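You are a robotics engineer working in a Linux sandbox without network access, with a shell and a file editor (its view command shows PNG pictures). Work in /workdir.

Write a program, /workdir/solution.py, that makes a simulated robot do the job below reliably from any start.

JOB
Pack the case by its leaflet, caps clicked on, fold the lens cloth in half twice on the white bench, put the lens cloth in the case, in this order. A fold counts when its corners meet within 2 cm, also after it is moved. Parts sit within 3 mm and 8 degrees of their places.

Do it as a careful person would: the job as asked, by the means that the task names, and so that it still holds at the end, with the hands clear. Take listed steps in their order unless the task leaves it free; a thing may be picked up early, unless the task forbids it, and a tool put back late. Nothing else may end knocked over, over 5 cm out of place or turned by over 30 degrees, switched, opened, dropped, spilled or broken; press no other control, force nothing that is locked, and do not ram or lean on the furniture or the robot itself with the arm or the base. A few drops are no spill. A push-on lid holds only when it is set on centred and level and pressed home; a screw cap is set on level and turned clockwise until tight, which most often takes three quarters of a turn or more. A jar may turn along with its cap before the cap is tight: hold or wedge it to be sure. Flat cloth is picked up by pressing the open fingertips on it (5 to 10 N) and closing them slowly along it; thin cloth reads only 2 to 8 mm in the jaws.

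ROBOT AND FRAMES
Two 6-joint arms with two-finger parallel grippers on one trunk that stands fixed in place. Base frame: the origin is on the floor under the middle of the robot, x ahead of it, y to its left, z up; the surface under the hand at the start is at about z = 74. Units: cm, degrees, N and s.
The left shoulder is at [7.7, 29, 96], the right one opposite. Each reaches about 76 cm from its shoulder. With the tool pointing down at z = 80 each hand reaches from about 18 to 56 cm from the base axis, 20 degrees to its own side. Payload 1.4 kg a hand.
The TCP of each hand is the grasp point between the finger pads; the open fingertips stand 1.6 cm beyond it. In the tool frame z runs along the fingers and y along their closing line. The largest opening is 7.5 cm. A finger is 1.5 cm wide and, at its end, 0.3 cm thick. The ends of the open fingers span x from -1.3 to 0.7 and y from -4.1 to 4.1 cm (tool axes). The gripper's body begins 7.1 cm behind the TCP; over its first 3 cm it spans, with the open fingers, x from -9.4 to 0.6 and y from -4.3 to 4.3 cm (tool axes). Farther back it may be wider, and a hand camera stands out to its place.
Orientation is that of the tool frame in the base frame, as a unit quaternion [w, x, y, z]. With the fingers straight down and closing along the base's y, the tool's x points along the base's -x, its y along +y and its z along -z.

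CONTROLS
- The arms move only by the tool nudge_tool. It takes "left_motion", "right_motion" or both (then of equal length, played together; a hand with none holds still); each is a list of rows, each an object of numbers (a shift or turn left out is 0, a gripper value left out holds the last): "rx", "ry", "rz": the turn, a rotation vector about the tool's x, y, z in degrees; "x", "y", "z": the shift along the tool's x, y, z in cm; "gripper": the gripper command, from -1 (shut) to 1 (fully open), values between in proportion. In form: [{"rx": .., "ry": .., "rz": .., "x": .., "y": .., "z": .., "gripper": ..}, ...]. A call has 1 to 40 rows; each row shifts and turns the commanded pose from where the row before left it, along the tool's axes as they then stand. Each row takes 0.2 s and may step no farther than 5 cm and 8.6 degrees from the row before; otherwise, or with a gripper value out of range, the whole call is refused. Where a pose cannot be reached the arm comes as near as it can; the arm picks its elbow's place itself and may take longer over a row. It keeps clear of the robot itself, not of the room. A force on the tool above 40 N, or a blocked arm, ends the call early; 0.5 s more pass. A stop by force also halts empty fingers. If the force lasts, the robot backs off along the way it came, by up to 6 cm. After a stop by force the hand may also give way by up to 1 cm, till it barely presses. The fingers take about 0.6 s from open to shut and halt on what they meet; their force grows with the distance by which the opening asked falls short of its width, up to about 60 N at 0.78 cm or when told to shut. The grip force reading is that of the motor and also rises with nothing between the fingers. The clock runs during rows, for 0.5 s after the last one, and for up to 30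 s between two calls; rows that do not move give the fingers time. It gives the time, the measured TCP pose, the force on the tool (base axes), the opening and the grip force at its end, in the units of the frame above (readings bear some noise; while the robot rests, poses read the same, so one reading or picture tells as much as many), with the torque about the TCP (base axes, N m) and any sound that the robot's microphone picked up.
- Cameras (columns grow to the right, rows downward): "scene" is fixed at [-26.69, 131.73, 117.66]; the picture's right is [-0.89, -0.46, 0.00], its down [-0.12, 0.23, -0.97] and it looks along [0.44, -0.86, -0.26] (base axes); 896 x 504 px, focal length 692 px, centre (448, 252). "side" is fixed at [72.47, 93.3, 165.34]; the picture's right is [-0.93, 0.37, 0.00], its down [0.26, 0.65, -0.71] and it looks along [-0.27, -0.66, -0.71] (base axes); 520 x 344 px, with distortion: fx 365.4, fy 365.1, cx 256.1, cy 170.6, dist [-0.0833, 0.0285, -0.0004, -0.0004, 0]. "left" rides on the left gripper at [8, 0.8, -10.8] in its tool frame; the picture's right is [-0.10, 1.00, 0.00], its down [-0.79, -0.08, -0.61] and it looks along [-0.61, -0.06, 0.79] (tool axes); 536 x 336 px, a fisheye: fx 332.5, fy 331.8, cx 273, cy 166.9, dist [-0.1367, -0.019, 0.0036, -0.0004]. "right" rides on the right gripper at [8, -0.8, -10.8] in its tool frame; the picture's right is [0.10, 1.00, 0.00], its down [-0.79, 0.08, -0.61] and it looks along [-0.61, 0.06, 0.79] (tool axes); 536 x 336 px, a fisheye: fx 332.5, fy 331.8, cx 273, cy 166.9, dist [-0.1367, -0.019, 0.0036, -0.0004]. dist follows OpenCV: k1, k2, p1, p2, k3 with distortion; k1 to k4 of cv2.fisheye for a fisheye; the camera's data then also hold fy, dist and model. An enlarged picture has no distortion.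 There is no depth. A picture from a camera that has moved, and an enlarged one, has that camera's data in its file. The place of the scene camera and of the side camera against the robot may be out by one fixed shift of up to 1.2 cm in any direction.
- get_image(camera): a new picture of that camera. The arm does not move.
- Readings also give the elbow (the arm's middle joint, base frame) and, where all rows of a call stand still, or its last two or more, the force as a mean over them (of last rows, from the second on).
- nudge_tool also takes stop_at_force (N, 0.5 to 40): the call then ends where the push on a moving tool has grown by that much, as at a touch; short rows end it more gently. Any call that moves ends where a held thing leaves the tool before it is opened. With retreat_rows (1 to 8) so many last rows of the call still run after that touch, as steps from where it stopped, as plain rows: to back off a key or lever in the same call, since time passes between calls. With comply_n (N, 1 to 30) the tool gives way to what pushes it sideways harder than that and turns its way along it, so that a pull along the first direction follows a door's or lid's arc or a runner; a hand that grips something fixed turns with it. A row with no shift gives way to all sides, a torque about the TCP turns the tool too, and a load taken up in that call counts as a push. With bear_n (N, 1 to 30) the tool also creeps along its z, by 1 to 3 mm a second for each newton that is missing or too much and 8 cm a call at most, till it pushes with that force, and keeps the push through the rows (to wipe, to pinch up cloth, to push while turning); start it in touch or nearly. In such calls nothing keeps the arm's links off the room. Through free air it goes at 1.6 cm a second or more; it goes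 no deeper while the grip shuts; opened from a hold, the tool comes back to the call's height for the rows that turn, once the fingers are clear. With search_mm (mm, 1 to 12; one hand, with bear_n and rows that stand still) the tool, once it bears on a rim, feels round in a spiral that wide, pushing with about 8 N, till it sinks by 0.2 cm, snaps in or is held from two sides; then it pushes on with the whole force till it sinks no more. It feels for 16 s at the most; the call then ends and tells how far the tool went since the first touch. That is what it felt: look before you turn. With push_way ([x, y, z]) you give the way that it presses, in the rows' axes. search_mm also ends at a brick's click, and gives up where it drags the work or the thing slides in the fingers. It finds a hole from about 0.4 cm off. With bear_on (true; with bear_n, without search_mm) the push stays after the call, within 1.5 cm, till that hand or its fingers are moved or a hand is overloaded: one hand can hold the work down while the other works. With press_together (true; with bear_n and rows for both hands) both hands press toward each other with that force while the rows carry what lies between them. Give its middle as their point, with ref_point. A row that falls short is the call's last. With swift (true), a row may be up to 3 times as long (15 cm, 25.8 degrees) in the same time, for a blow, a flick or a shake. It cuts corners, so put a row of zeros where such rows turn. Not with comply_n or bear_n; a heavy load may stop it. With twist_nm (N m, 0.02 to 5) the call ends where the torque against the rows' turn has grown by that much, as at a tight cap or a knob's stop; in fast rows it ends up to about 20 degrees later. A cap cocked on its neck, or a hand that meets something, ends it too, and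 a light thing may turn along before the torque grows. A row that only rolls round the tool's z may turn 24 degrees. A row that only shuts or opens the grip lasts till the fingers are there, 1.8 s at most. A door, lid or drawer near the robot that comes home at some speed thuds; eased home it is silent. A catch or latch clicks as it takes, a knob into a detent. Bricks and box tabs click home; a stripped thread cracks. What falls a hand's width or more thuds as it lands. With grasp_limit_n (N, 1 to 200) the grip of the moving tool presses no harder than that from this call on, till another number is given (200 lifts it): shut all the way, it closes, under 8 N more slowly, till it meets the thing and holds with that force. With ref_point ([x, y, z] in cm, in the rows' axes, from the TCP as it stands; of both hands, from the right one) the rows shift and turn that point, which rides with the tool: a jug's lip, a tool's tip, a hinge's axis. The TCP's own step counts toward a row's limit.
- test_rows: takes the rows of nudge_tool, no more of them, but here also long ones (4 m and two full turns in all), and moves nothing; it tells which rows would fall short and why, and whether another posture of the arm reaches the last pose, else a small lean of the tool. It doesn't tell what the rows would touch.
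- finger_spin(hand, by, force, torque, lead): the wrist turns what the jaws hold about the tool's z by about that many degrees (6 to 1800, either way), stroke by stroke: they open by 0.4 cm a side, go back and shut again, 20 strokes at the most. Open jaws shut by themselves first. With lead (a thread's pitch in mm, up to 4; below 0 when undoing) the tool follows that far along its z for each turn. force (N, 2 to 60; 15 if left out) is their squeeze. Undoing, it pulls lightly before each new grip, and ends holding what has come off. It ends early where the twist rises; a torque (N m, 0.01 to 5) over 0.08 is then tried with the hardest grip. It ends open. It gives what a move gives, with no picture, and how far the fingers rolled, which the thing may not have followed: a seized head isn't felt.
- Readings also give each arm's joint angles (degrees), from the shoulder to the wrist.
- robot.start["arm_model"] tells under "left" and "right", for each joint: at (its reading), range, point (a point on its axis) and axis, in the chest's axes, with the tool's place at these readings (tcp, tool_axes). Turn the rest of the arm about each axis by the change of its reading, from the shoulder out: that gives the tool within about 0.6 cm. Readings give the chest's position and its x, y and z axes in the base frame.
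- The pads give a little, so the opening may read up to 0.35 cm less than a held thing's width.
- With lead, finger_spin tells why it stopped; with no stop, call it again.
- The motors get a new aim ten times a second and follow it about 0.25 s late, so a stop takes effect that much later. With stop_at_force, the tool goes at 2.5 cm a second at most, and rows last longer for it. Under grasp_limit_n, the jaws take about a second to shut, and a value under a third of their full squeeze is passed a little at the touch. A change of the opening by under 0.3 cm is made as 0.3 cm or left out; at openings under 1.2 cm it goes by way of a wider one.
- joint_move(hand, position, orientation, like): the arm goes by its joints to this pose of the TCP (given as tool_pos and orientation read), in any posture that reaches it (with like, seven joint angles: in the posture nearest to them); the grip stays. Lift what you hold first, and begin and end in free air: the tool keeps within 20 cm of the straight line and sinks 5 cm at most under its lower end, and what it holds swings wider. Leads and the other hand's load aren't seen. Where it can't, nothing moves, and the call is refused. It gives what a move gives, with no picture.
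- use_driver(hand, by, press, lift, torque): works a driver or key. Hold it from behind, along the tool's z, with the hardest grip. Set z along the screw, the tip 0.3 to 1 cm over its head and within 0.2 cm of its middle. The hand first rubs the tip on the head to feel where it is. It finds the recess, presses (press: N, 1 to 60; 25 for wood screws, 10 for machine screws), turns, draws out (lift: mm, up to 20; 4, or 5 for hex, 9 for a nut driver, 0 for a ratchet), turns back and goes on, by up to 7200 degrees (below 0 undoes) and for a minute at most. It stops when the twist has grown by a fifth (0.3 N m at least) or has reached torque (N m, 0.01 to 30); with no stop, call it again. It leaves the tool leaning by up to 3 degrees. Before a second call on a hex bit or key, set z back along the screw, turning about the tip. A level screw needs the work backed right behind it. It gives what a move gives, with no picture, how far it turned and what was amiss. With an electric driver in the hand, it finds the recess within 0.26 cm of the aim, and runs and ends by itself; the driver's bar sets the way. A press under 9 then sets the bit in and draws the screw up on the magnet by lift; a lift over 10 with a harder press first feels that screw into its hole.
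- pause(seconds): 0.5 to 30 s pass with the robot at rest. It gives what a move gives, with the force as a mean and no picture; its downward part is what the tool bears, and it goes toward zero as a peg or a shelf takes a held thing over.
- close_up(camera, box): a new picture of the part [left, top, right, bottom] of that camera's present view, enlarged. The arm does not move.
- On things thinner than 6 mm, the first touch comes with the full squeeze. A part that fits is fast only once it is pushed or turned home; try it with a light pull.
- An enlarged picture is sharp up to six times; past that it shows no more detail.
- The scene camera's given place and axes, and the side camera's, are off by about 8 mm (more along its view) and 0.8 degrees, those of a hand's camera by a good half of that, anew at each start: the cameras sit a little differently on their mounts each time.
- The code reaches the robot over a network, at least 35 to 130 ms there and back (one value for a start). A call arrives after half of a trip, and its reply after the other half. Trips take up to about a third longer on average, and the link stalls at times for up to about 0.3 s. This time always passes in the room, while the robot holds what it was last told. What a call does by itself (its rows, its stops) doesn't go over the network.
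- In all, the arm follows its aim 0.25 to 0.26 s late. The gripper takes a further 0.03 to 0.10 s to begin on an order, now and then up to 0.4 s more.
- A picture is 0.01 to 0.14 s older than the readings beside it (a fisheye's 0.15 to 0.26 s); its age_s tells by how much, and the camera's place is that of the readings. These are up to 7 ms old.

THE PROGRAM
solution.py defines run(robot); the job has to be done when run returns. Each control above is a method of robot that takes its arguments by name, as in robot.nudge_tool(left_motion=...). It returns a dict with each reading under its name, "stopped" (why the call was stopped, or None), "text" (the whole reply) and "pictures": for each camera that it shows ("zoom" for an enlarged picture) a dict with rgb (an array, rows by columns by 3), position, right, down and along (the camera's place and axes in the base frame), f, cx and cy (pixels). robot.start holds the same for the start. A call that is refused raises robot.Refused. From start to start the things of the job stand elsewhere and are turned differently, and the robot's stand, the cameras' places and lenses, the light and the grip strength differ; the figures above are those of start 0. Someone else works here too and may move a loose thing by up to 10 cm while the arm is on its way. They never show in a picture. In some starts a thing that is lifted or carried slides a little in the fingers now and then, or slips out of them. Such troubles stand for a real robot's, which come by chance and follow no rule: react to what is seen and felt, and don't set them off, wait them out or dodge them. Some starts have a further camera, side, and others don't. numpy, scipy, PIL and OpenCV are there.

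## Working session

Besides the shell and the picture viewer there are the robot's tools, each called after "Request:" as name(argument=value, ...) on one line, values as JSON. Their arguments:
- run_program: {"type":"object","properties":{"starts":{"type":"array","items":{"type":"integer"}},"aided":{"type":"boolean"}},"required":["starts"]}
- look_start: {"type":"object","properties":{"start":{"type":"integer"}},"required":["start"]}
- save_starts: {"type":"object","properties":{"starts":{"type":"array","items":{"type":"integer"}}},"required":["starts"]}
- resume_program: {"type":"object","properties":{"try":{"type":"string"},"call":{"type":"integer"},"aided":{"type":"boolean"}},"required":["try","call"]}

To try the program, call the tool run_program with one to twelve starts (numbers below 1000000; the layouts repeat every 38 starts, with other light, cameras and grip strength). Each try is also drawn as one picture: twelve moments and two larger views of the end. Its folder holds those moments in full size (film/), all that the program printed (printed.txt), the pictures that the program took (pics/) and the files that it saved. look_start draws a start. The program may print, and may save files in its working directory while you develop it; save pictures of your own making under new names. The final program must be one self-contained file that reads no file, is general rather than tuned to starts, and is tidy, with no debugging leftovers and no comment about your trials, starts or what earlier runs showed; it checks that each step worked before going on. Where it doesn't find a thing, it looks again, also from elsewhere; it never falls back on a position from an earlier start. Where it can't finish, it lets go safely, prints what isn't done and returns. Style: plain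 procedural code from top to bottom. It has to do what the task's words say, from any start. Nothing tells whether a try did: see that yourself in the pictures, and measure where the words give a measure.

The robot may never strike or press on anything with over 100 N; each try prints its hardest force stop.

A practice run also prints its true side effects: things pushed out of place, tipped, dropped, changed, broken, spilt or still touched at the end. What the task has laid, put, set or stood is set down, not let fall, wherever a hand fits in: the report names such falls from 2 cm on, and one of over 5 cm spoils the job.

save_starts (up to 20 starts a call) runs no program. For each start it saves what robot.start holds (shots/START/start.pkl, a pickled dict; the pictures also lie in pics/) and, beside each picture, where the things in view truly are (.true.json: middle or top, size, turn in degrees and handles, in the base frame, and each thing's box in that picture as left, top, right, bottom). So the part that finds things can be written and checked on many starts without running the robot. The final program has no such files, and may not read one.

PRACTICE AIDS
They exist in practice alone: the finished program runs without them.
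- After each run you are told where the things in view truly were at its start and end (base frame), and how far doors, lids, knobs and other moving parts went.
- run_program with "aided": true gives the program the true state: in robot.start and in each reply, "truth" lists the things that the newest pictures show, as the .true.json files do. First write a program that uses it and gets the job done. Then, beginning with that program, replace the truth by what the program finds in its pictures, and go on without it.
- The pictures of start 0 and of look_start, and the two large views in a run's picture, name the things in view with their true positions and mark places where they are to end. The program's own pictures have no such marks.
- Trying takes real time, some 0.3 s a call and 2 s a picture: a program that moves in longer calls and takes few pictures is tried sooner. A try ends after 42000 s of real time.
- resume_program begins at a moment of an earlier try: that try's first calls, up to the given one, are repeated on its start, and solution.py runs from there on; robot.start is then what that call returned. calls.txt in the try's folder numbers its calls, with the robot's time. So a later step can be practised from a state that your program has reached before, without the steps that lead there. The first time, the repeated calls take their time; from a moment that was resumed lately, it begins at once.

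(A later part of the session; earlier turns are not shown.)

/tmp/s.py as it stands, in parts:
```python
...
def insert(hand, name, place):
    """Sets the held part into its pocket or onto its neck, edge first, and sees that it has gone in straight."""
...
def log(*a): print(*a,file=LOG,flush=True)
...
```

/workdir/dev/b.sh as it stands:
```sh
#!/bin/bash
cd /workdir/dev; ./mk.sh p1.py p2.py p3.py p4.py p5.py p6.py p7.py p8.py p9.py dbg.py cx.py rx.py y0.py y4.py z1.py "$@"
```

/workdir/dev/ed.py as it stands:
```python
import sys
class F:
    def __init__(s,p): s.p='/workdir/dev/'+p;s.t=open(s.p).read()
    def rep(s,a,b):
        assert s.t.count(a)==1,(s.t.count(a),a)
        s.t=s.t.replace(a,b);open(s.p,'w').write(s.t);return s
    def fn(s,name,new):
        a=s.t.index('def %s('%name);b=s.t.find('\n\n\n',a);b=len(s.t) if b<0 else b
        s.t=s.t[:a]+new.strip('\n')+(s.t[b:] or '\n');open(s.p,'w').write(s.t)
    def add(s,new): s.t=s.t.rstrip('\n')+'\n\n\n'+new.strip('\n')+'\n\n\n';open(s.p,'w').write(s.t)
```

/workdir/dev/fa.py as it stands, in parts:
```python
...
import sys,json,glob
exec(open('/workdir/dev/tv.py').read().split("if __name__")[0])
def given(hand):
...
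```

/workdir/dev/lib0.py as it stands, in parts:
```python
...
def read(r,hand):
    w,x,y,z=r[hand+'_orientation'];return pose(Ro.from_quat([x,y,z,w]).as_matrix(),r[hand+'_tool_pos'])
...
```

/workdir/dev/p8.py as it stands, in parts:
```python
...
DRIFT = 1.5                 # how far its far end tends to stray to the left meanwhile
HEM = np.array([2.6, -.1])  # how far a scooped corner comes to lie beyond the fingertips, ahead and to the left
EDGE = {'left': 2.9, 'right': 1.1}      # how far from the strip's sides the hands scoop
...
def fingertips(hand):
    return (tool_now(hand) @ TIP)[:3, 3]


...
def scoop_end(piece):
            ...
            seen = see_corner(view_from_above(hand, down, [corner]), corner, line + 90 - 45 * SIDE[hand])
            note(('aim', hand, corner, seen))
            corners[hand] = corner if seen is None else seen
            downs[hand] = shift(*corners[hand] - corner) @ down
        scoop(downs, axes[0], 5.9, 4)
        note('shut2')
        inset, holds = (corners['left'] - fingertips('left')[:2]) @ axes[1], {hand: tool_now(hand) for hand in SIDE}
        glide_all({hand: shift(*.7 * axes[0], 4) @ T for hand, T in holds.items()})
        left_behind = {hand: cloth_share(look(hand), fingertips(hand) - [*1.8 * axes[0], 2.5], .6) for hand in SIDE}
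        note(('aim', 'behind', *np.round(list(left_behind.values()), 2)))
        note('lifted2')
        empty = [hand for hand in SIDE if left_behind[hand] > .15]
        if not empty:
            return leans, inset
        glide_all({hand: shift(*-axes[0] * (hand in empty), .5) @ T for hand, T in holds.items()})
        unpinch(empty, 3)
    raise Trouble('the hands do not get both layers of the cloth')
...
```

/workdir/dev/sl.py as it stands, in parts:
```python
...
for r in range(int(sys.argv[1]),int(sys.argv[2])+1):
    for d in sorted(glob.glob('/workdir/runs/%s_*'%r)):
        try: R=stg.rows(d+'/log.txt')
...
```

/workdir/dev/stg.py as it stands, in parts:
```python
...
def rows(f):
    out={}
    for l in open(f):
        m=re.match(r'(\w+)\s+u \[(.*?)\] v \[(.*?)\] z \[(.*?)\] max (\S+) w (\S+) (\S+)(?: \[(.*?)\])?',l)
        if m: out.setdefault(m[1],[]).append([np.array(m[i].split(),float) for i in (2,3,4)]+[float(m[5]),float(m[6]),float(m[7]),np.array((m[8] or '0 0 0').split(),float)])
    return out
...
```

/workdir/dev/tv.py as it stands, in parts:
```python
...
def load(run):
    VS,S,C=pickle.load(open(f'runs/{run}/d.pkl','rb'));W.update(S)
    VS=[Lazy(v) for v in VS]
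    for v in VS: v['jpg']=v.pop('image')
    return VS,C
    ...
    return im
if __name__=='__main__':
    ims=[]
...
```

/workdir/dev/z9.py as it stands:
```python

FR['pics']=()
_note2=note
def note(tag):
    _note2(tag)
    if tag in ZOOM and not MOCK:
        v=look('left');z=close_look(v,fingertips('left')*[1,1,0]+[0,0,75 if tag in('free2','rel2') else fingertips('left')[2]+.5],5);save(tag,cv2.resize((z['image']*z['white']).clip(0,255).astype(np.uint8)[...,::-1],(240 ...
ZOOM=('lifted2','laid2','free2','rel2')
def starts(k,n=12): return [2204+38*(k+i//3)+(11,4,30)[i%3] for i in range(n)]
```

```bash
cd /workdir/dev; cat z4.py; cat z1.py | head -60; for r in 123 124 125; do for d in ../runs/${r}_*; do s=${d##*start}; echo "L$((s%38)) $(grep -h 'aim leans' $d/log.txt | head -1 | cut -c10-) $(grep -h 'STRIP' $d/log.txt | head -1 | cut -c1-90) $(grep -h '^landed2' $d/log.txt | head -1 | sed 's/.* z /z /') $(grep -h '^shut2' $d/log.txt | head -1 | sed 's/.* z /z /')"; done; done | sort -V | tr -s ' '
```

```text
def pack_case(): pass
def verdict(): pass
def stow(*a): pass
_run4=run
def run(robot):
    globals().update(VAR.get(START,{}))
    if START in VAR: print(VAR[START])
    try: _run4(robot)
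    except Exception: log(traceback.format_exc());print('CRASH',traceback.format_exc()[-200:])
    dump()
VAR={}
def tipstate(tag,way,stays):
    r=tc();c=np.zeros((4,3)) if r is None else np.c_[(r[:,:2]-FR['o'])@np.c_[FR['u'],[-FR['u'][1],FR['u'][0]]],r[:,2]-74]
    log('  ',tag,*['| %.2f %.1f %.1f'%(fingertips(h)@way+opening(h)/2-stays[h],np.degrees(tool_now(h)[2,1]*np.sign(tool_now(h)[:3,1]@way)),opening(h)) for h in SIDE],c[:,0].round(1),c[1:3,2].round(1))



FR={};H=['left'];MOCK=os.getcwd().startswith('/tmp/mock');CC=[None]
_call3=call
def call(tool_name,**a):
    r=_call3(tool_name,**a)
    for t in r.get('truth',[]):
        if t['name']=='lens cloth' and 'own_corners' in t: CC[0]=(len(CALLS),np.array(t['own_corners']));CALLS[-1]['corners']=CC[0][1]
    return r
def tc(): return CC[0][1] if CC[0] and CC[0][0]==len(CALLS) else true_cloth() if 'truth' in W['robot'].start and not MOCK else None
def st(tag,pic=False):
    r=tc()
    if r is None: return
    u=FR.get('u',np.array([1.,0]))
    if FR.get('follow'): u=direction(bearing(fingertips(W['active'])[:2]-r[:,:2].mean(0))+135)
    M=np.c_[u,[-u[1],u[0]]];o=r[2,:2] if FR.get('follow') or 'o' not in FR else FR['o'];c=(r[:,:2]-o)@M;d=norm(r[:,None]-r[None])
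    tp=[np.r_[(fingertips(h)[:2]-o)@M,fingertips(h)[2]-74].round(1) for h in (['left'] if not FR.get('follow') else [W['active']])]
    log(f'{tag:7s} u',c[:,0].round(1),'v',c[:,1].round(1),'z',(r[:,2]-74).round(1),'max',d.max().round(1),'w',opening('left'),opening('right'),*tp,len(CALLS))
    if pic: scenepic(tag,r.mean(0)+[-4,-6,2],half=(85,50))
    return r
def gaps(r): return '%.1f/%.1f'%(norm(r[:,None]-r[None]).max(),norm((r[:,None]-r[None])[...,:2]).max())
_note1=note
def note(tag):
    if type(tag)==tuple:
        if tag[0]=='stage':
            log('STAGE',tag[1],'call',len(CALLS),W['reply']['time_s'],round(time.time()-T0),tag[2]);dump()
            if tag[1]=='PACKED' and 'truth' in W['robot'].start and not MOCK: verdict()
            c=tc()
            if tag[1]=='STRIP' and c is not None: c=c[:,:2];FR.update(u=unit(c[0]+c[3]-c[1]-c[2]),o=c[2]);st('strip')
            if tag[1]=='PACKET': FR['follow']=1
        elif tag[0]=='scoop':
            _,t,ends,way=tag;way=np.r_[way,0];r=tc();c=np.zeros((4,3)) if r is None else np.c_[(r[:,:2]-FR['o'])@np.c_[FR['u'],[-FR['u'][1],FR['u'][0]]],r[:,2]-74]
            log('  ',t,*['| %.1f %.1f %.1f'%((fingertips(h)-(ends[h]@TIP)[:3,3])@way+opening(h)/2,np.degrees(tool_now(h)[2,1]*np.sign(tool_now(h)[:3,1]@way)),opening(h)) for h in SIDE if h in ends],c[:,int(abs(way[1])>.7)].round(1),c[1:3,2].round(1))
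        elif tag[0] in('fold','drag','aim','cost') or tag[0]=='pair' and tag[1]>6: log(*tag)
        else: _note1(tag)
    elif tag.endswith('2') or tag in('nipped','left','dragged'):
        r=st(tag,tag in FR.get('pics',('rel2','end2')))
        if tag in('rel2','end2','left') and r is not None: print(tag,gaps(r),end=' ')
    elif tag=='rel':
        c=tc()
        if c is None: return
        U=unit((c[1]+c[2]-c[0]-c[3])[:2]);u,v=c[:,:2]@U,c[:,:2]@direction(bearing(U)-90)
        print('fold 1 gap %.1f %.1f shear %.1f %.1f'%(v[0]-v[3],v[1]-v[2],u[0]-u[3],u[1]-u[2]),end=' ')
T0=time.time()
if MOCK:
    def cloth_share(*a): return 0
    def pack_case(_p=pack_case):
        if os.environ.get('PACK'): return _p()
        for n in ORDER: W['scene'][n]=goal_of(n)
    def slide(piece,goal,goal_line,_s=slide): _s(piece,goal,goal_line);FR['slid']=(goal,goal_line)
    def see_cloth(hand,piece):
        if 'slid' in FR: piece=(*FR.pop('slid'),*piece[2:])
        if min(piece[2:])>18: piece=(*piece[:2],28.2,28.2)
        return spots((*piece[:2],piece[2]+.5,piece[3]+.5),np.array([-1,-1,1,1]),np.array([-1,1,1,-1]))
L4 [ 0. 35. 0.] [ 0. 40. 0.] STAGE STRIP call 75 191.5 502 (array([47.68, 15.07]), 80.35195922851562, 14.25826263427734 z [0.2 0.2 0.1 0.1] max 28.7 w 5.89 5.89 [-0.3 -2.3 -0.4] 89 z [0.2 2.2 0.5 0.1] max 26.1 w 0.97 0.43 [ 2.6 -2.3 0.3] 97
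L4 [ 0. 35. 0.] [ 0. 40. 0.] STAGE STRIP call 75 196.9 498 (array([46.37, 20.05]), 90.62275576591492, 13.90675544738769 z [0.2 0.1 0.1 0.1] max 28.6 w 5.9 5.9 [-0.3 -2.1 -0.1] 91 z [0.2 0.9 0. 0.1] max 25.6 w 0.53 0.44 [ 2.1 -2.3 -0.1] 110
L4 [ 0. 35. 0.] [ 0. 40. 0.] STAGE STRIP call 76 198.2 466 (array([48.17, 13.39]), 79.5483627319336, 14.048237800598145 z [0.2 0.2 0.1 0.1] max 28.5 w 5.9 5.85 [-0.3 -2.3 -0.2] 94 z [0.2 0.3 0.1 0.1] max 25.8 w 0.44 0.46 [ 2.3 -2.5 -0.2] 100
L7 [ 0. 35. 0.] [ 0. 40. 0.] STAGE STRIP call 73 188.4 436 (array([45.87, 21.06]), 88.34770202636719, 14.93348407745361 z [0.2 0.2 0.1 0.1] max 28.8 w 5.94 5.88 [-0.2 -1.6 -0.5] 89 z [0.2 1.1 0. 0.1] max 24.6 w 0.4 0.39 [ 3.1 -1.8 -0.4] 95
L7 [ 0. 35. 0.] [ 0. 40. 0.] STAGE STRIP call 74 182.2 435 (array([45.92, 20.95]), 88.31531524658203, 13.69239044189453 z [0.2 0.1 0.1 0.1] max 28.9 w 5.89 5.89 [ 0.8 -1.3 -0.6] 98 z [0.1 1.2 0.6 0.1] max 26.5 w 0.4 0.42 [ 3.3 -1.7 -0.5] 109
L7 [-12. 40. 0.] [ 0. 40. 0.] STAGE STRIP call 88 201.9 461 (array([48.72, 15.98]), 80.15886688232422, 13.83439731597900 z [0.2 0.2 0.1 0.1] max 28.8 w 5.88 5.86 [ 0.5 -1.8 -0.4] 102 z [0.2 0.4 0.1 0.1] max 24.6 w 0.3 0.36 [ 3.3 -1.9 -0.4] 111
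L9 [ 0. 35. 0.] [ 0. 40. 0.] STAGE STRIP call 87 208.0 466 (array([47.61, 11.52]), 88.94881439208984, 14.07323646545410 z [0.2 0.2 0.1 0.1] max 28.6 w 5.88 5.88 [ 0.6 -2.4 -0.1] 100 z [0.2 0.4 0.1 0.1] max 25.8 w 0.48 0.44 [ 3.4 -2.7 -0.1] 109
L9 [ 0. 35. 0.] [ 0. 40. 0.] STAGE STRIP call 89 220.9 522 (array([47.74, 11.94]), 90.59065729379654, 14.16159152984619 z [0.2 0.2 0.1 0.1] max 28.7 w 5.88 5.88 [ 0.9 -2.1 -0.1] 102 z [0.2 2.8 0.2 0.1] max 26.1 w 0.97 0.39 [ 3.5 -2.3 0.6] 110
L9 [ 0. 35. 0.] [ 0. 40. 0.] STAGE STRIP call 124 290.1 679 (array([47.63, 11.7 ]), 89.46949768066406, 14.1590938568115 z [0.2 0.2 0.1 0.1] max 28.6 w 5.89 5.83 [ 0.8 -2. -0.3] 138 z [0.2 0.5 0.1 0.1] max 25.4 w 0.49 0.41 [ 3.5 -2.3 -0.2] 147
L11 [ 0. 35. 0.] [ 0. 40. 0.] STAGE STRIP call 74 188.7 477 (array([46.74, 13.45]), 88.37885284423828, 14.21108913421630 z [0.2 0.2 0.1 0.1] max 28.7 w 5.88 5.85 [ 0.8 -1.9 0. ] 89 z [0.2 0.6 0.1 0.1] max 25.9 w 0.46 0.46 [ 3. -2.4 -0. ] 98
L11 [ 0. 35. 0.] [ 0. 40. 0.] STAGE STRIP call 79 193.8 495 (array([46.5 , 13.44]), 89.45948028564453, 14.14793109893798 z [0.2 0.2 0.1 0.1] max 28.6 w 5.89 5.86 [ 0.3 -2. -0.2] 95 z [0.2 0.3 0.1 0.1] max 26.0 w 0.49 0.43 [ 2.9 -2.4 -0.2] 104
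L11 [ 0. 35. 0.] [ 0. 40. 0.] STAGE STRIP call 80 202.4 464 (array([46.62, 11.7 ]), 89.40933990478516, 14.14612770080566 z [0.2 0.2 0.1 0.1] max 28.7 w 5.89 5.89 [ 0.4 -2.1 -0. ] 96 z [0.2 0.8 0.1 0.1] max 25.9 w 0.51 0.46 [ 2.8 -2.6 -0. ] 105
L16 [ 0. 35. 0.] [ 0. 40. 0.] STAGE STRIP call 77 213.5 569 (array([46.86, 15.08]), 89.454345703125, 14.427894592285156, z [0.2 0.2 0.1 0.1] max 28.6 w 5.9 5.9 [ 0.4 -2.5 -0.2] 90 z [0.2 0.4 0. 0.1] max 25.2 w 0.44 0.44 [ 3.3 -3.1 -0.2] 99
L16 [ 0. 35. 0.] [ 0. 40. 0.] STAGE STRIP call 78 201.7 489 (array([46.63, 15.69]), 90.61605995893478, 14.17388343811035 z [0.2 0.2 0.1 0.1] max 28.6 w 5.85 5.85 [ 0.3 -2.3 -0.3] 92 z [0.2 0.3 0. 0.1] max 25.8 w 0.46 0.44 [ 2.9 -2.6 -0.3] 100
L16 [ 0. 35. 0.] [ 0. 40. 0.] STAGE STRIP call 79 197.2 497 (array([46.5 , 15.38]), 90.0, 14.25, 28.0) z [0.2 0.2 0.1 0.1] max 28.4 w 5.9 5.9 [ 0.3 -2.5 -0.2] 92 z [0.2 0.3 0. 0.1] max 25.8 w 0.46 0.44 [ 2.7 -2.7 -0.2] 101
L22 [ 0. 35. 0.] [ 0. 40. 0.] STAGE STRIP call 76 195.8 428 (array([47.37, 19.62]), 90.0, 14.249998092651367, 27.7499961 z [0.2 0.2 0.1 0.1] max 28.7 w 5.94 5.89 [ 0.7 -1.2 -0.2] 89 z [0.2 3.2 0.1 0.1] max 25.0 w 0.3 0.35 [ 3.8 -1.6 -0.2] 95
L22 [ 0. 35. 0.] [ 0. 40. 0.] STAGE STRIP call 77 199.9 497 (array([47.24, 19.57]), 89.45948028564453, 14.40971374511718 z [0.2 0.2 0.1 0.1] max 28.7 w 5.89 5.89 [ 0.5 -1.6 0. ] 91 z [0.2 3.1 0.3 0.1] max 25.4 w 0.35 0.46 [ 3.1 -2. 0. ] 97
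L22 [ 0. 35. 0.] [ 0. 40. 0.] STAGE STRIP call 78 194.4 443 (array([47.13, 19.7 ]), 89.46949768066406, 14.16372299194336 z [0.2 0.2 0.1 0.1] max 28.8 w 5.88 5.88 [ 0.4 -1.7 0. ] 92 z [0.2 1.4 1.3 0.1] max 25.3 w 0.39 0.39 [ 3. -2.1 -0.1] 98
L26 [ 0. 35. 0.] [ 0. 40. 0.] STAGE STRIP call 76 223.5 534 (array([47.64, 16.76]), 88.90878295898438, 14.56631469726562 z [0.2 0.2 0.1 0.1] max 28.8 w 5.88 5.87 [ 0.3 -2.3 -0. ] 89 z [0.2 3.1 0.1 0.1] max 25.3 w 0.31 0.39 [ 3.1 -2.5 0.1] 95
L26 [ 0. 35. 0.] [ 0. 40. 0.] STAGE STRIP call 78 194.0 450 (array([47.5 , 16.82]), 89.44908905029297, 14.41757774353027 z [0.2 0.2 0.1 0.1] max 28.7 w 5.85 5.85 [ 0.1 -2.2 -0. ] 91 z [0.2 0.3 0.1 0.1] max 26.1 w 0.51 0.47 [ 2.7 -2.6 0.1] 100
L26 [ 0. 35. 0.] [ 0. 40. 0.] STAGE STRIP call 78 194.0 475 (array([47.61, 16.7 ]), 89.44908905029297, 14.16999530792236 z [0.2 0.2 0.1 0.1] max 28.7 w 5.89 5.89 [ 0.2 -2.3 -0.1] 93 z [0.2 0.7 0.1 0.1] max 25.4 w 0.47 0.47 [ 3.4 -2.6 0.2] 102
L28 [ 0. 35. 0.] [ 0. 40. 0.] STAGE STRIP call 76 187.3 444 (array([41.72, 13.45]), 109.50244903564453, 14.2678251266479 z [0.2 0.2 0.1 0.1] max 28.6 w 5.88 5.88 [ 0.3 -2.4 0.1] 91 z [0.2 0.8 0. 0.1] max 25.2 w 0.44 0.44 [ 3.4 -3. 0.1] 97
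L28 [ 0. 35. 0.] [ 0. 40. 0.] STAGE STRIP call 77 206.2 554 (array([46.38, 19.44]), 89.44908905029297, 14.16759109497070 z [0.2 0.2 0.1 0.1] max 28.6 w 5.88 5.86 [ 0.6 -2.5 -0.1] 93 z [0.2 0.3 0.1 0.1] max 26.0 w 0.47 0.39 [ 3.1 -2.8 -0.1] 102
L28 [ 0. 35. 0.] [ 0. 40. 0.] STAGE STRIP call 78 199.2 471 (array([46.5 , 19.25]), 90.0, 14.0, 28.5) z [0.2 0.2 0.1 0.1] max 28.3 w 5.88 5.87 [ 0.5 -2.5 -0.1] 92 z [0.2 0.4 0.1 0.1] max 25.0 w 0.46 0.41 [ 3.4 -2.7 0. ] 101
L30 [ 0. 35. 0.] [ 0. 40. 0.] STAGE STRIP call 77 204.9 519 (array([46.88, 15.14]), 88.91908264160156, 14.31340026855468 z [0.2 0.2 0.1 0.1] max 28.3 w 5.87 5.87 [ 0.4 -2.3 -0.3] 92 z [0.2 0.8 1.3 0.1] max 25.5 w 0.4 0.43 [ 2.8 -2.5 -0.3] 98
L30 [ 0. 35. 0.] [ 0. 40. 0.] STAGE STRIP call 78 189.7 450 (array([46.87, 15.19]), 89.44908905029297, 14.64593315124511 z [0.2 0.2 0.1 0.1] max 28.4 w 5.88 5.88 [ 0.2 -2.2 -0.3] 91 z [0.2 0.3 0. 0.1] max 25.4 w 0.44 0.44 [ 3. -2.7 -0.3] 100
L30 [ 0. 35. 0.] [ 0. 40. 0.] STAGE STRIP call 80 203.1 505 (array([46.88, 15.08]), 88.37885284423828, 14.96078872680664 z [0.2 0.2 0.1 0.1] max 28.7 w 5.88 5.88 [ 0.5 -2. -0.3] 95 z [0.2 0.5 0. 0.1] max 25.3 w 0.48 0.44 [ 2.8 -2.3 -0.3] 104
L31 [ 0. 35. 0.] [ 0. 40. 0.] STAGE STRIP call 98 247.5 548 (array([51. , 12.12]), 90.0, 14.249998092651367, 27.9999961 z [0.2 0.2 0.1 0.1] max 28.8 w 5.87 5.89 [ 0.7 -2. -0.3] 111 z [0.2 3.3 0.3 0.1] max 26.2 w 0.83 0.5 [ 3.4 -2.3 0.3] 119
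L31 [ 0. 35. 0.] [ 0. 40. 0.] STAGE STRIP call 108 241.2 516 (array([51.12, 15.12]), 90.0, 14.25, 28.25) z [0.2 0.2 0.1 0.1] max 28.9 w 5.87 5.87 [ 0.7 -1.9 -0.3] 126 z [0.2 1. 1.4 0.1] max 25.0 w 0.36 0.41 [ 3.3 -2.2 -0.2] 132
L31 [ 0. 35. 0.] [ 0. 40. 0.] STAGE STRIP call 127 292.6 626 (array([50.88, 14.56]), 89.30972290039062, 13.9507598876953 z [0.2 0.1 0.1 0.1] max 28.3 w 5.88 5.84 [ 0.8 -2.2 -0.3] 144 z [0.2 0.6 1.2 0.1] max 25.2 w 0.32 0.36 [ 3.4 -2.8 -0.2] 150
L33 [ 0. 35. 0.] [ 0. 40. 0.] STAGE STRIP call 88 222.2 497 (array([47.47, 9.13]), 92.43664836883545, 14.26854896545410 z [0.2 0.2 0.1 0.1] max 28.3 w 5.89 5.86 [ 0.8 -2.6 -0.3] 101 z [0.2 0.5 0. 0.1] max 25.6 w 0.39 0.44 [ 3.4 -3. -0.3] 110
L33 [ 0. 35. 0.] [ 0. 40. 0.] STAGE STRIP call 94 241.8 572 (array([47.62, 12.32]), 89.43830108642578, 14.40859699249267 z [0.2 0.2 0.1 0.1] max 28.6 w 5.89 5.89 [ 0.5 -2.7 -0.1] 111 z [0.2 0.8 0.1 0.1] max 25.5 w 0.4 0.45 [ 3.4 -3.2 0.1] 117
L33 [ 0. 35. 0.] [ 0. 40. 0.] STAGE STRIP call 95 222.3 499 (array([47.88, 11.75]), 90.0, 14.0, 27.75) z [0.2 0.2 0.1 0.1] max 28.3 w 5.94 5.88 [ 0.5 -2.2 -0.3] 108 z [0.2 0.3 0.1 0.1] max 25.9 w 0.48 0.48 [ 3.1 -2.6 -0.2] 117
L37 [ 0. 35. 0.] [ 0. 40. 0.] STAGE STRIP call 90 225.1 475 (array([42.65, 16.94]), 110.15761184692383, 14.4159965515136 z [0.2 0.1 0.1 0.1] max 28.3 w 5.88 5.89 [-0.4 -1.6 -0.1] 105 z [0.2 0.9 1. 0.1] max 24.7 w 0.34 0.38 [ 2.4 -2. 0. ] 111
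L37 [ 0. 35. 0.] [ 0. 40. 0.] STAGE STRIP call 90 236.0 591 (array([43.02, 16.88]), 110.08197593688965, 14.4312953948974 z [0.2 0.2 0.1 0.1] max 28.5 w 5.88 5.85 [-0. -1.8 -0. ] 103 z [0.2 0.2 0. 0.1] max 25.7 w 0.45 0.44 [ 2.5 -2. -0.1] 112
L37 [ 0. 40. 0.] [ 0. 40. 0.] STAGE STRIP call 97 228.8 586 (array([43.22, 17.57]), 108.4349479675293, 14.20458889007568 z [0.2 0.2 0.1 0.1] max 28.5 w 5.88 5.89 [-0. -2. -0.1] 112 z [0.2 0.5 0.1 0.1] max 25.4 w 0.38 0.44 [ 2.9 -2.6 -0.1] 121
```

```bash
cd /workdir/dev; sed -n 278,312p p8.py; cat > se.py <<'EOF'
exec(open('/workdir/dev/tv.py').read().split("if __name__")[0])
import glob,re
sys.path.insert(0,'/workdir/dev');import stg
O=[];I=[]
for r in sys.argv[1:]:
  for d in sorted(glob.glob('/workdir/runs/%s_*'%r)):
    run=d.split('/')[-1];VS,C=load(run);t=open(d+'/log.txt').read();R=stg.rows(d+'/log.txt')
    t=t[t.index('STAGE STRIP'):]
    n=int(re.search(r'^landed2.* (\d+)$',t,re.M)[1])
    c=[k['corners'] for k in C[:n] if 'corners' in k][-1]
    m=re.search(r'aim left \[(.*?)\] (?:\[(.*?)\]|None)',t);pred=np.array(m[1].split(),float);seen=np.array((m[2] or 'nan nan').split(),float)
    u,v,z,mm,a,b,tp=R['shut2'][0];tl=R['landed2'][0][-1]
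    O.append('L%02d %s pred-true %s seen-true %s tip %s | w %.2f z %.1f %.1f'%(int(d[-4:])%38,run[:3],stg.f(*pred-c[2,:2]),stg.f(*seen-c[2,:2]),stg.f(*tl),a,z[1],z[2]))
print('\n'.join(sorted(O)))
EOF
python3 se.py 123 124 125
```

```text
    """The pose nearest to a hover over down at which the hand's camera shows most of the ground around the places."""
    view, wrist = W['open view'][hand], shift(-4.4, 0, -24)
    around = np.vstack([grid_points([x - 1.6, x + 1.6], [y - 1.6, y + 1.6]) for x, y in places])
    options = []
    for tilt, height, _ in grid_points(np.arange(0, 36, 5), np.arange(7, 20)):
        T = shift(z=height) @ down @ wrist @ twist([0, 0, 0, 0, tilt, 0]) @ inv(wrist)
        cloud = apply(T, hand_points(4))
        if (T @ TIP)[2, 3] > BENCH + 5.5 and (cloud[:, 2] > on_map(W['floor'], cloud) + 1.5).all():
            hidden = ~usable(view, project(view, apply(view['tool'] @ inv(T), around)))
            options.append((hidden.sum() + tilt / 25 + height / 15 + np.maximum(1 - joint_room(hand, T), 0), T))
    return cheapest(options, 'look at the cloth')[0]


def upright_lean(hand, place, yaw, fence):
    return UPRIGHT[lean_costs(hand, way_points(place, 0, HOVER), yaw, UPRIGHT, fence=fence, leeway=SQUARE)[0].sum(0).argmin()]


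def view_from_above(hand, down, places):
    """Takes a picture of the places and then hovers over the pose."""
    travel(hand, pose_to_see(hand, down, places), 4)
    view = look(hand)
    glide(hand, shift(z=4) @ down)
    return view


def aim_between(hand, down, piece):
    """Moves the pose for a pinch at the hand's side of the flat cloth till it is midway between the two corners."""
    line, place, out = piece[1], (down @ TIP)[:2, 3], direction(piece[1]) * SIDE[hand]
    corners, side, ahead = spots(piece, [1, -1], SIDE[hand]), spots(piece, 0, SIDE[hand]), direction(line - 90)
    view = view_from_above(hand, down, corners)
    seen = [see_corner(view, corner, bearing(corner - piece[0])) for corner in corners]
    edge = see_edge(view, side - 2.5 * ahead, 5 * ahead, -out)
    moves = [found - corner for found, corner in zip(seen, corners) if found is not None]
    note(('aim', hand, *seen, edge))
    if edge is None and not moves:Traceback (most recent call last):
  File "/workdir/dev/se.py", line 10, in <module>
    c=[k['corners'] for k in C[:n] if 'corners' in k][-1]
                                      ^^^^^^^^^^^^^^
TypeError: argument of type 'NoneType' is not iterable
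```

```bash
cd /workdir/dev; sed -i "s/if 'corners' in k\]/if k and 'corners' in k]/" se.py; python3 se.py 123 124 125
```

```text
L04 123 pred-true -.6 +.8 seen-true -.9 +.6 tip -.3 -2.1 -.1 | w 0.53 z 0.9 0.0
L04 124 pred-true -.6 +.6 seen-true -.8 +.7 tip -.3 -2.3 -.2 | w 0.44 z 0.3 0.1
L04 125 pred-true -.8 +.5 seen-true -.8 +.6 tip -.3 -2.3 -.4 | w 0.97 z 2.2 0.5
L07 123 pred-true -.1 +1.7 seen-true -.4 +1.4 tip -.2 -1.6 -.5 | w 0.40 z 1.1 0.0
L07 124 pred-true +.5 +.9 seen-true -.1 +1.1 tip +.5 -1.8 -.4 | w 0.30 z 0.4 0.1
L07 125 pred-true +.3 +1.6 seen-true +.2 +1.3 tip +.8 -1.3 -.6 | w 0.40 z 1.2 0.6
L09 123 pred-true +.0 +.2 seen-true +.0 +.5 tip +.9 -2.1 -.1 | w 0.97 z 2.8 0.2
L09 124 pred-true -.1 +.4 seen-true +.1 +.5 tip +.6 -2.4 -.1 | w 0.48 z 0.4 0.1
L09 125 pred-true -.2 +.5 seen-true -.0 +.7 tip +.8 -2.0 -.3 | w 0.49 z 0.5 0.1
L11 123 pred-true -.7 +.8 seen-true -.3 +.8 tip +.3 -2.0 -.2 | w 0.49 z 0.3 0.1
L11 124 pred-true -.5 +.6 seen-true -.3 +.6 tip +.4 -2.1 -.0 | w 0.51 z 0.8 0.1
L11 125 pred-true -.1 +1.1 seen-true -.0 +.8 tip +.8 -1.9 +.0 | w 0.46 z 0.6 0.1
L16 123 pred-true -.6 +.5 seen-true -.4 +.3 tip +.3 -2.5 -.2 | w 0.46 z 0.3 0.0
L16 124 pred-true -.8 +.5 seen-true -.2 +.5 tip +.3 -2.3 -.3 | w 0.46 z 0.3 0.0
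L16 125 pred-true -.4 +.3 seen-true -.4 +.3 tip +.4 -2.5 -.2 | w 0.44 z 0.4 0.0
L22 123 pred-true +.2 +1.5 seen-true +.1 +1.1 tip +.5 -1.6 +.0 | w 0.35 z 3.1 0.3
L22 124 pred-true +.4 +1.6 seen-true +.0 +1.4 tip +.7 -1.2 -.2 | w 0.30 z 3.2 0.1
L22 125 pred-true +.3 +1.7 seen-true -.0 +1.1 tip +.4 -1.7 +.0 | w 0.39 z 1.4 1.3
L26 123 pred-true -.5 +.5 seen-true -.4 +.5 tip +.2 -2.3 -.1 | w 0.47 z 0.7 0.1
L26 124 pred-true -.6 +.7 seen-true -.4 +.4 tip +.1 -2.2 -.0 | w 0.51 z 0.3 0.1
L26 125 pred-true -.3 +.9 seen-true -.3 +.3 tip +.3 -2.3 -.0 | w 0.31 z 3.1 0.1
L28 123 pred-true -.7 +.3 seen-true +.0 +.3 tip +.6 -2.5 -.1 | w 0.47 z 0.3 0.1
L28 124 pred-true -.8 -.1 seen-true -.4 +.4 tip +.5 -2.5 -.1 | w 0.46 z 0.4 0.1
L28 125 pred-true -.7 +.4 seen-true -.4 +.0 tip +.3 -2.4 +.1 | w 0.44 z 0.8 0.0
L30 123 pred-true -.4 +1.0 seen-true -.2 +.7 tip +.5 -2.0 -.3 | w 0.48 z 0.5 0.0
L30 124 pred-true -.4 +.8 seen-true -.4 +.5 tip +.2 -2.2 -.3 | w 0.44 z 0.3 0.0
L30 125 pred-true -.4 +.6 seen-true -.2 +.4 tip +.4 -2.3 -.3 | w 0.40 z 0.8 1.3
L31 123 pred-true +.0 +.8 seen-true -.2 +.9 tip +.7 -2.0 -.3 | w 0.83 z 3.3 0.3
L31 124 pred-true -.1 +.6 seen-true +.0 +.8 tip +.7 -1.9 -.3 | w 0.36 z 1.0 1.4
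L31 125 pred-true -.5 +.3 seen-true -.3 +.6 tip +.8 -2.2 -.3 | w 0.32 z 0.6 1.2
L33 123 pred-true -.3 +.6 seen-true -.2 +.2 tip +.5 -2.7 -.1 | w 0.40 z 0.8 0.1
L33 124 pred-true -.6 -.3 seen-true -.0 +.3 tip +.8 -2.6 -.3 | w 0.39 z 0.5 0.0
L33 125 pred-true +.1 +.1 seen-true -.1 +.5 tip +.5 -2.2 -.3 | w 0.48 z 0.3 0.1
L37 123 pred-true -1.1 +.0 seen-true -.9 +.5 tip -.0 -2.0 -.1 | w 0.38 z 0.5 0.1
L37 124 pred-true -1.2 +.8 seen-true -1.3 +.6 tip -.4 -1.6 -.1 | w 0.34 z 0.9 1.0
L37 125 pred-true -1.1 +.7 seen-true -1.0 +.5 tip -.0 -1.8 -.0 | w 0.45 z 0.2 0.0
```

```bash
cd /workdir/dev; python3 - <<'EOF'
from ed import F
f=F('p8.py')
f.rep("fingertips(hand) - [*1.8 * axes[0], 2.5], .6)","fingertips(hand) - [*1.2 * axes[0], 3.1], .6)")
f.rep("HEM = np.array([2.6, -.1])","HEM = np.array([2.7, -.1])")
EOF
cp p8.py p8_v26.py
cat > v.py <<'EOF'

SF,ST=6,4
_scoop,_land=scoop,land
def scoop(downs,inward,width,tilt): return _scoop(downs,inward,width,ST)
def land(hand,down,width,force): return _land(hand,down,width,SF if force==6 else force)
VV=[{'SF':10},{'ST':2},{'EDGE':{'left':3.7,'right':1.1}},{'SF':3.5}]
VAR={5016+38*j+k:v for j,v in enumerate(VV) for k in (7,22,31)}
EOF
./b.sh z4.py z9.py v.py; python3 -c "print([5016+38*j+k for j in range(4) for k in (7,22,31)])"; grep -n "^START\|START *=" ../solution.py; timeout 400 python3 mock.py 11 | tail -3
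```

```text
[5023, 5038, 5047, 5061, 5076, 5085, 5099, 5114, 5123, 5137, 5152, 5161]
2319:START=int(os.getcwd().split('start')[-1]) if 'start' in os.getcwd() else 0
MOCK 11 done 96 calls 237 s sim 55 s real
```

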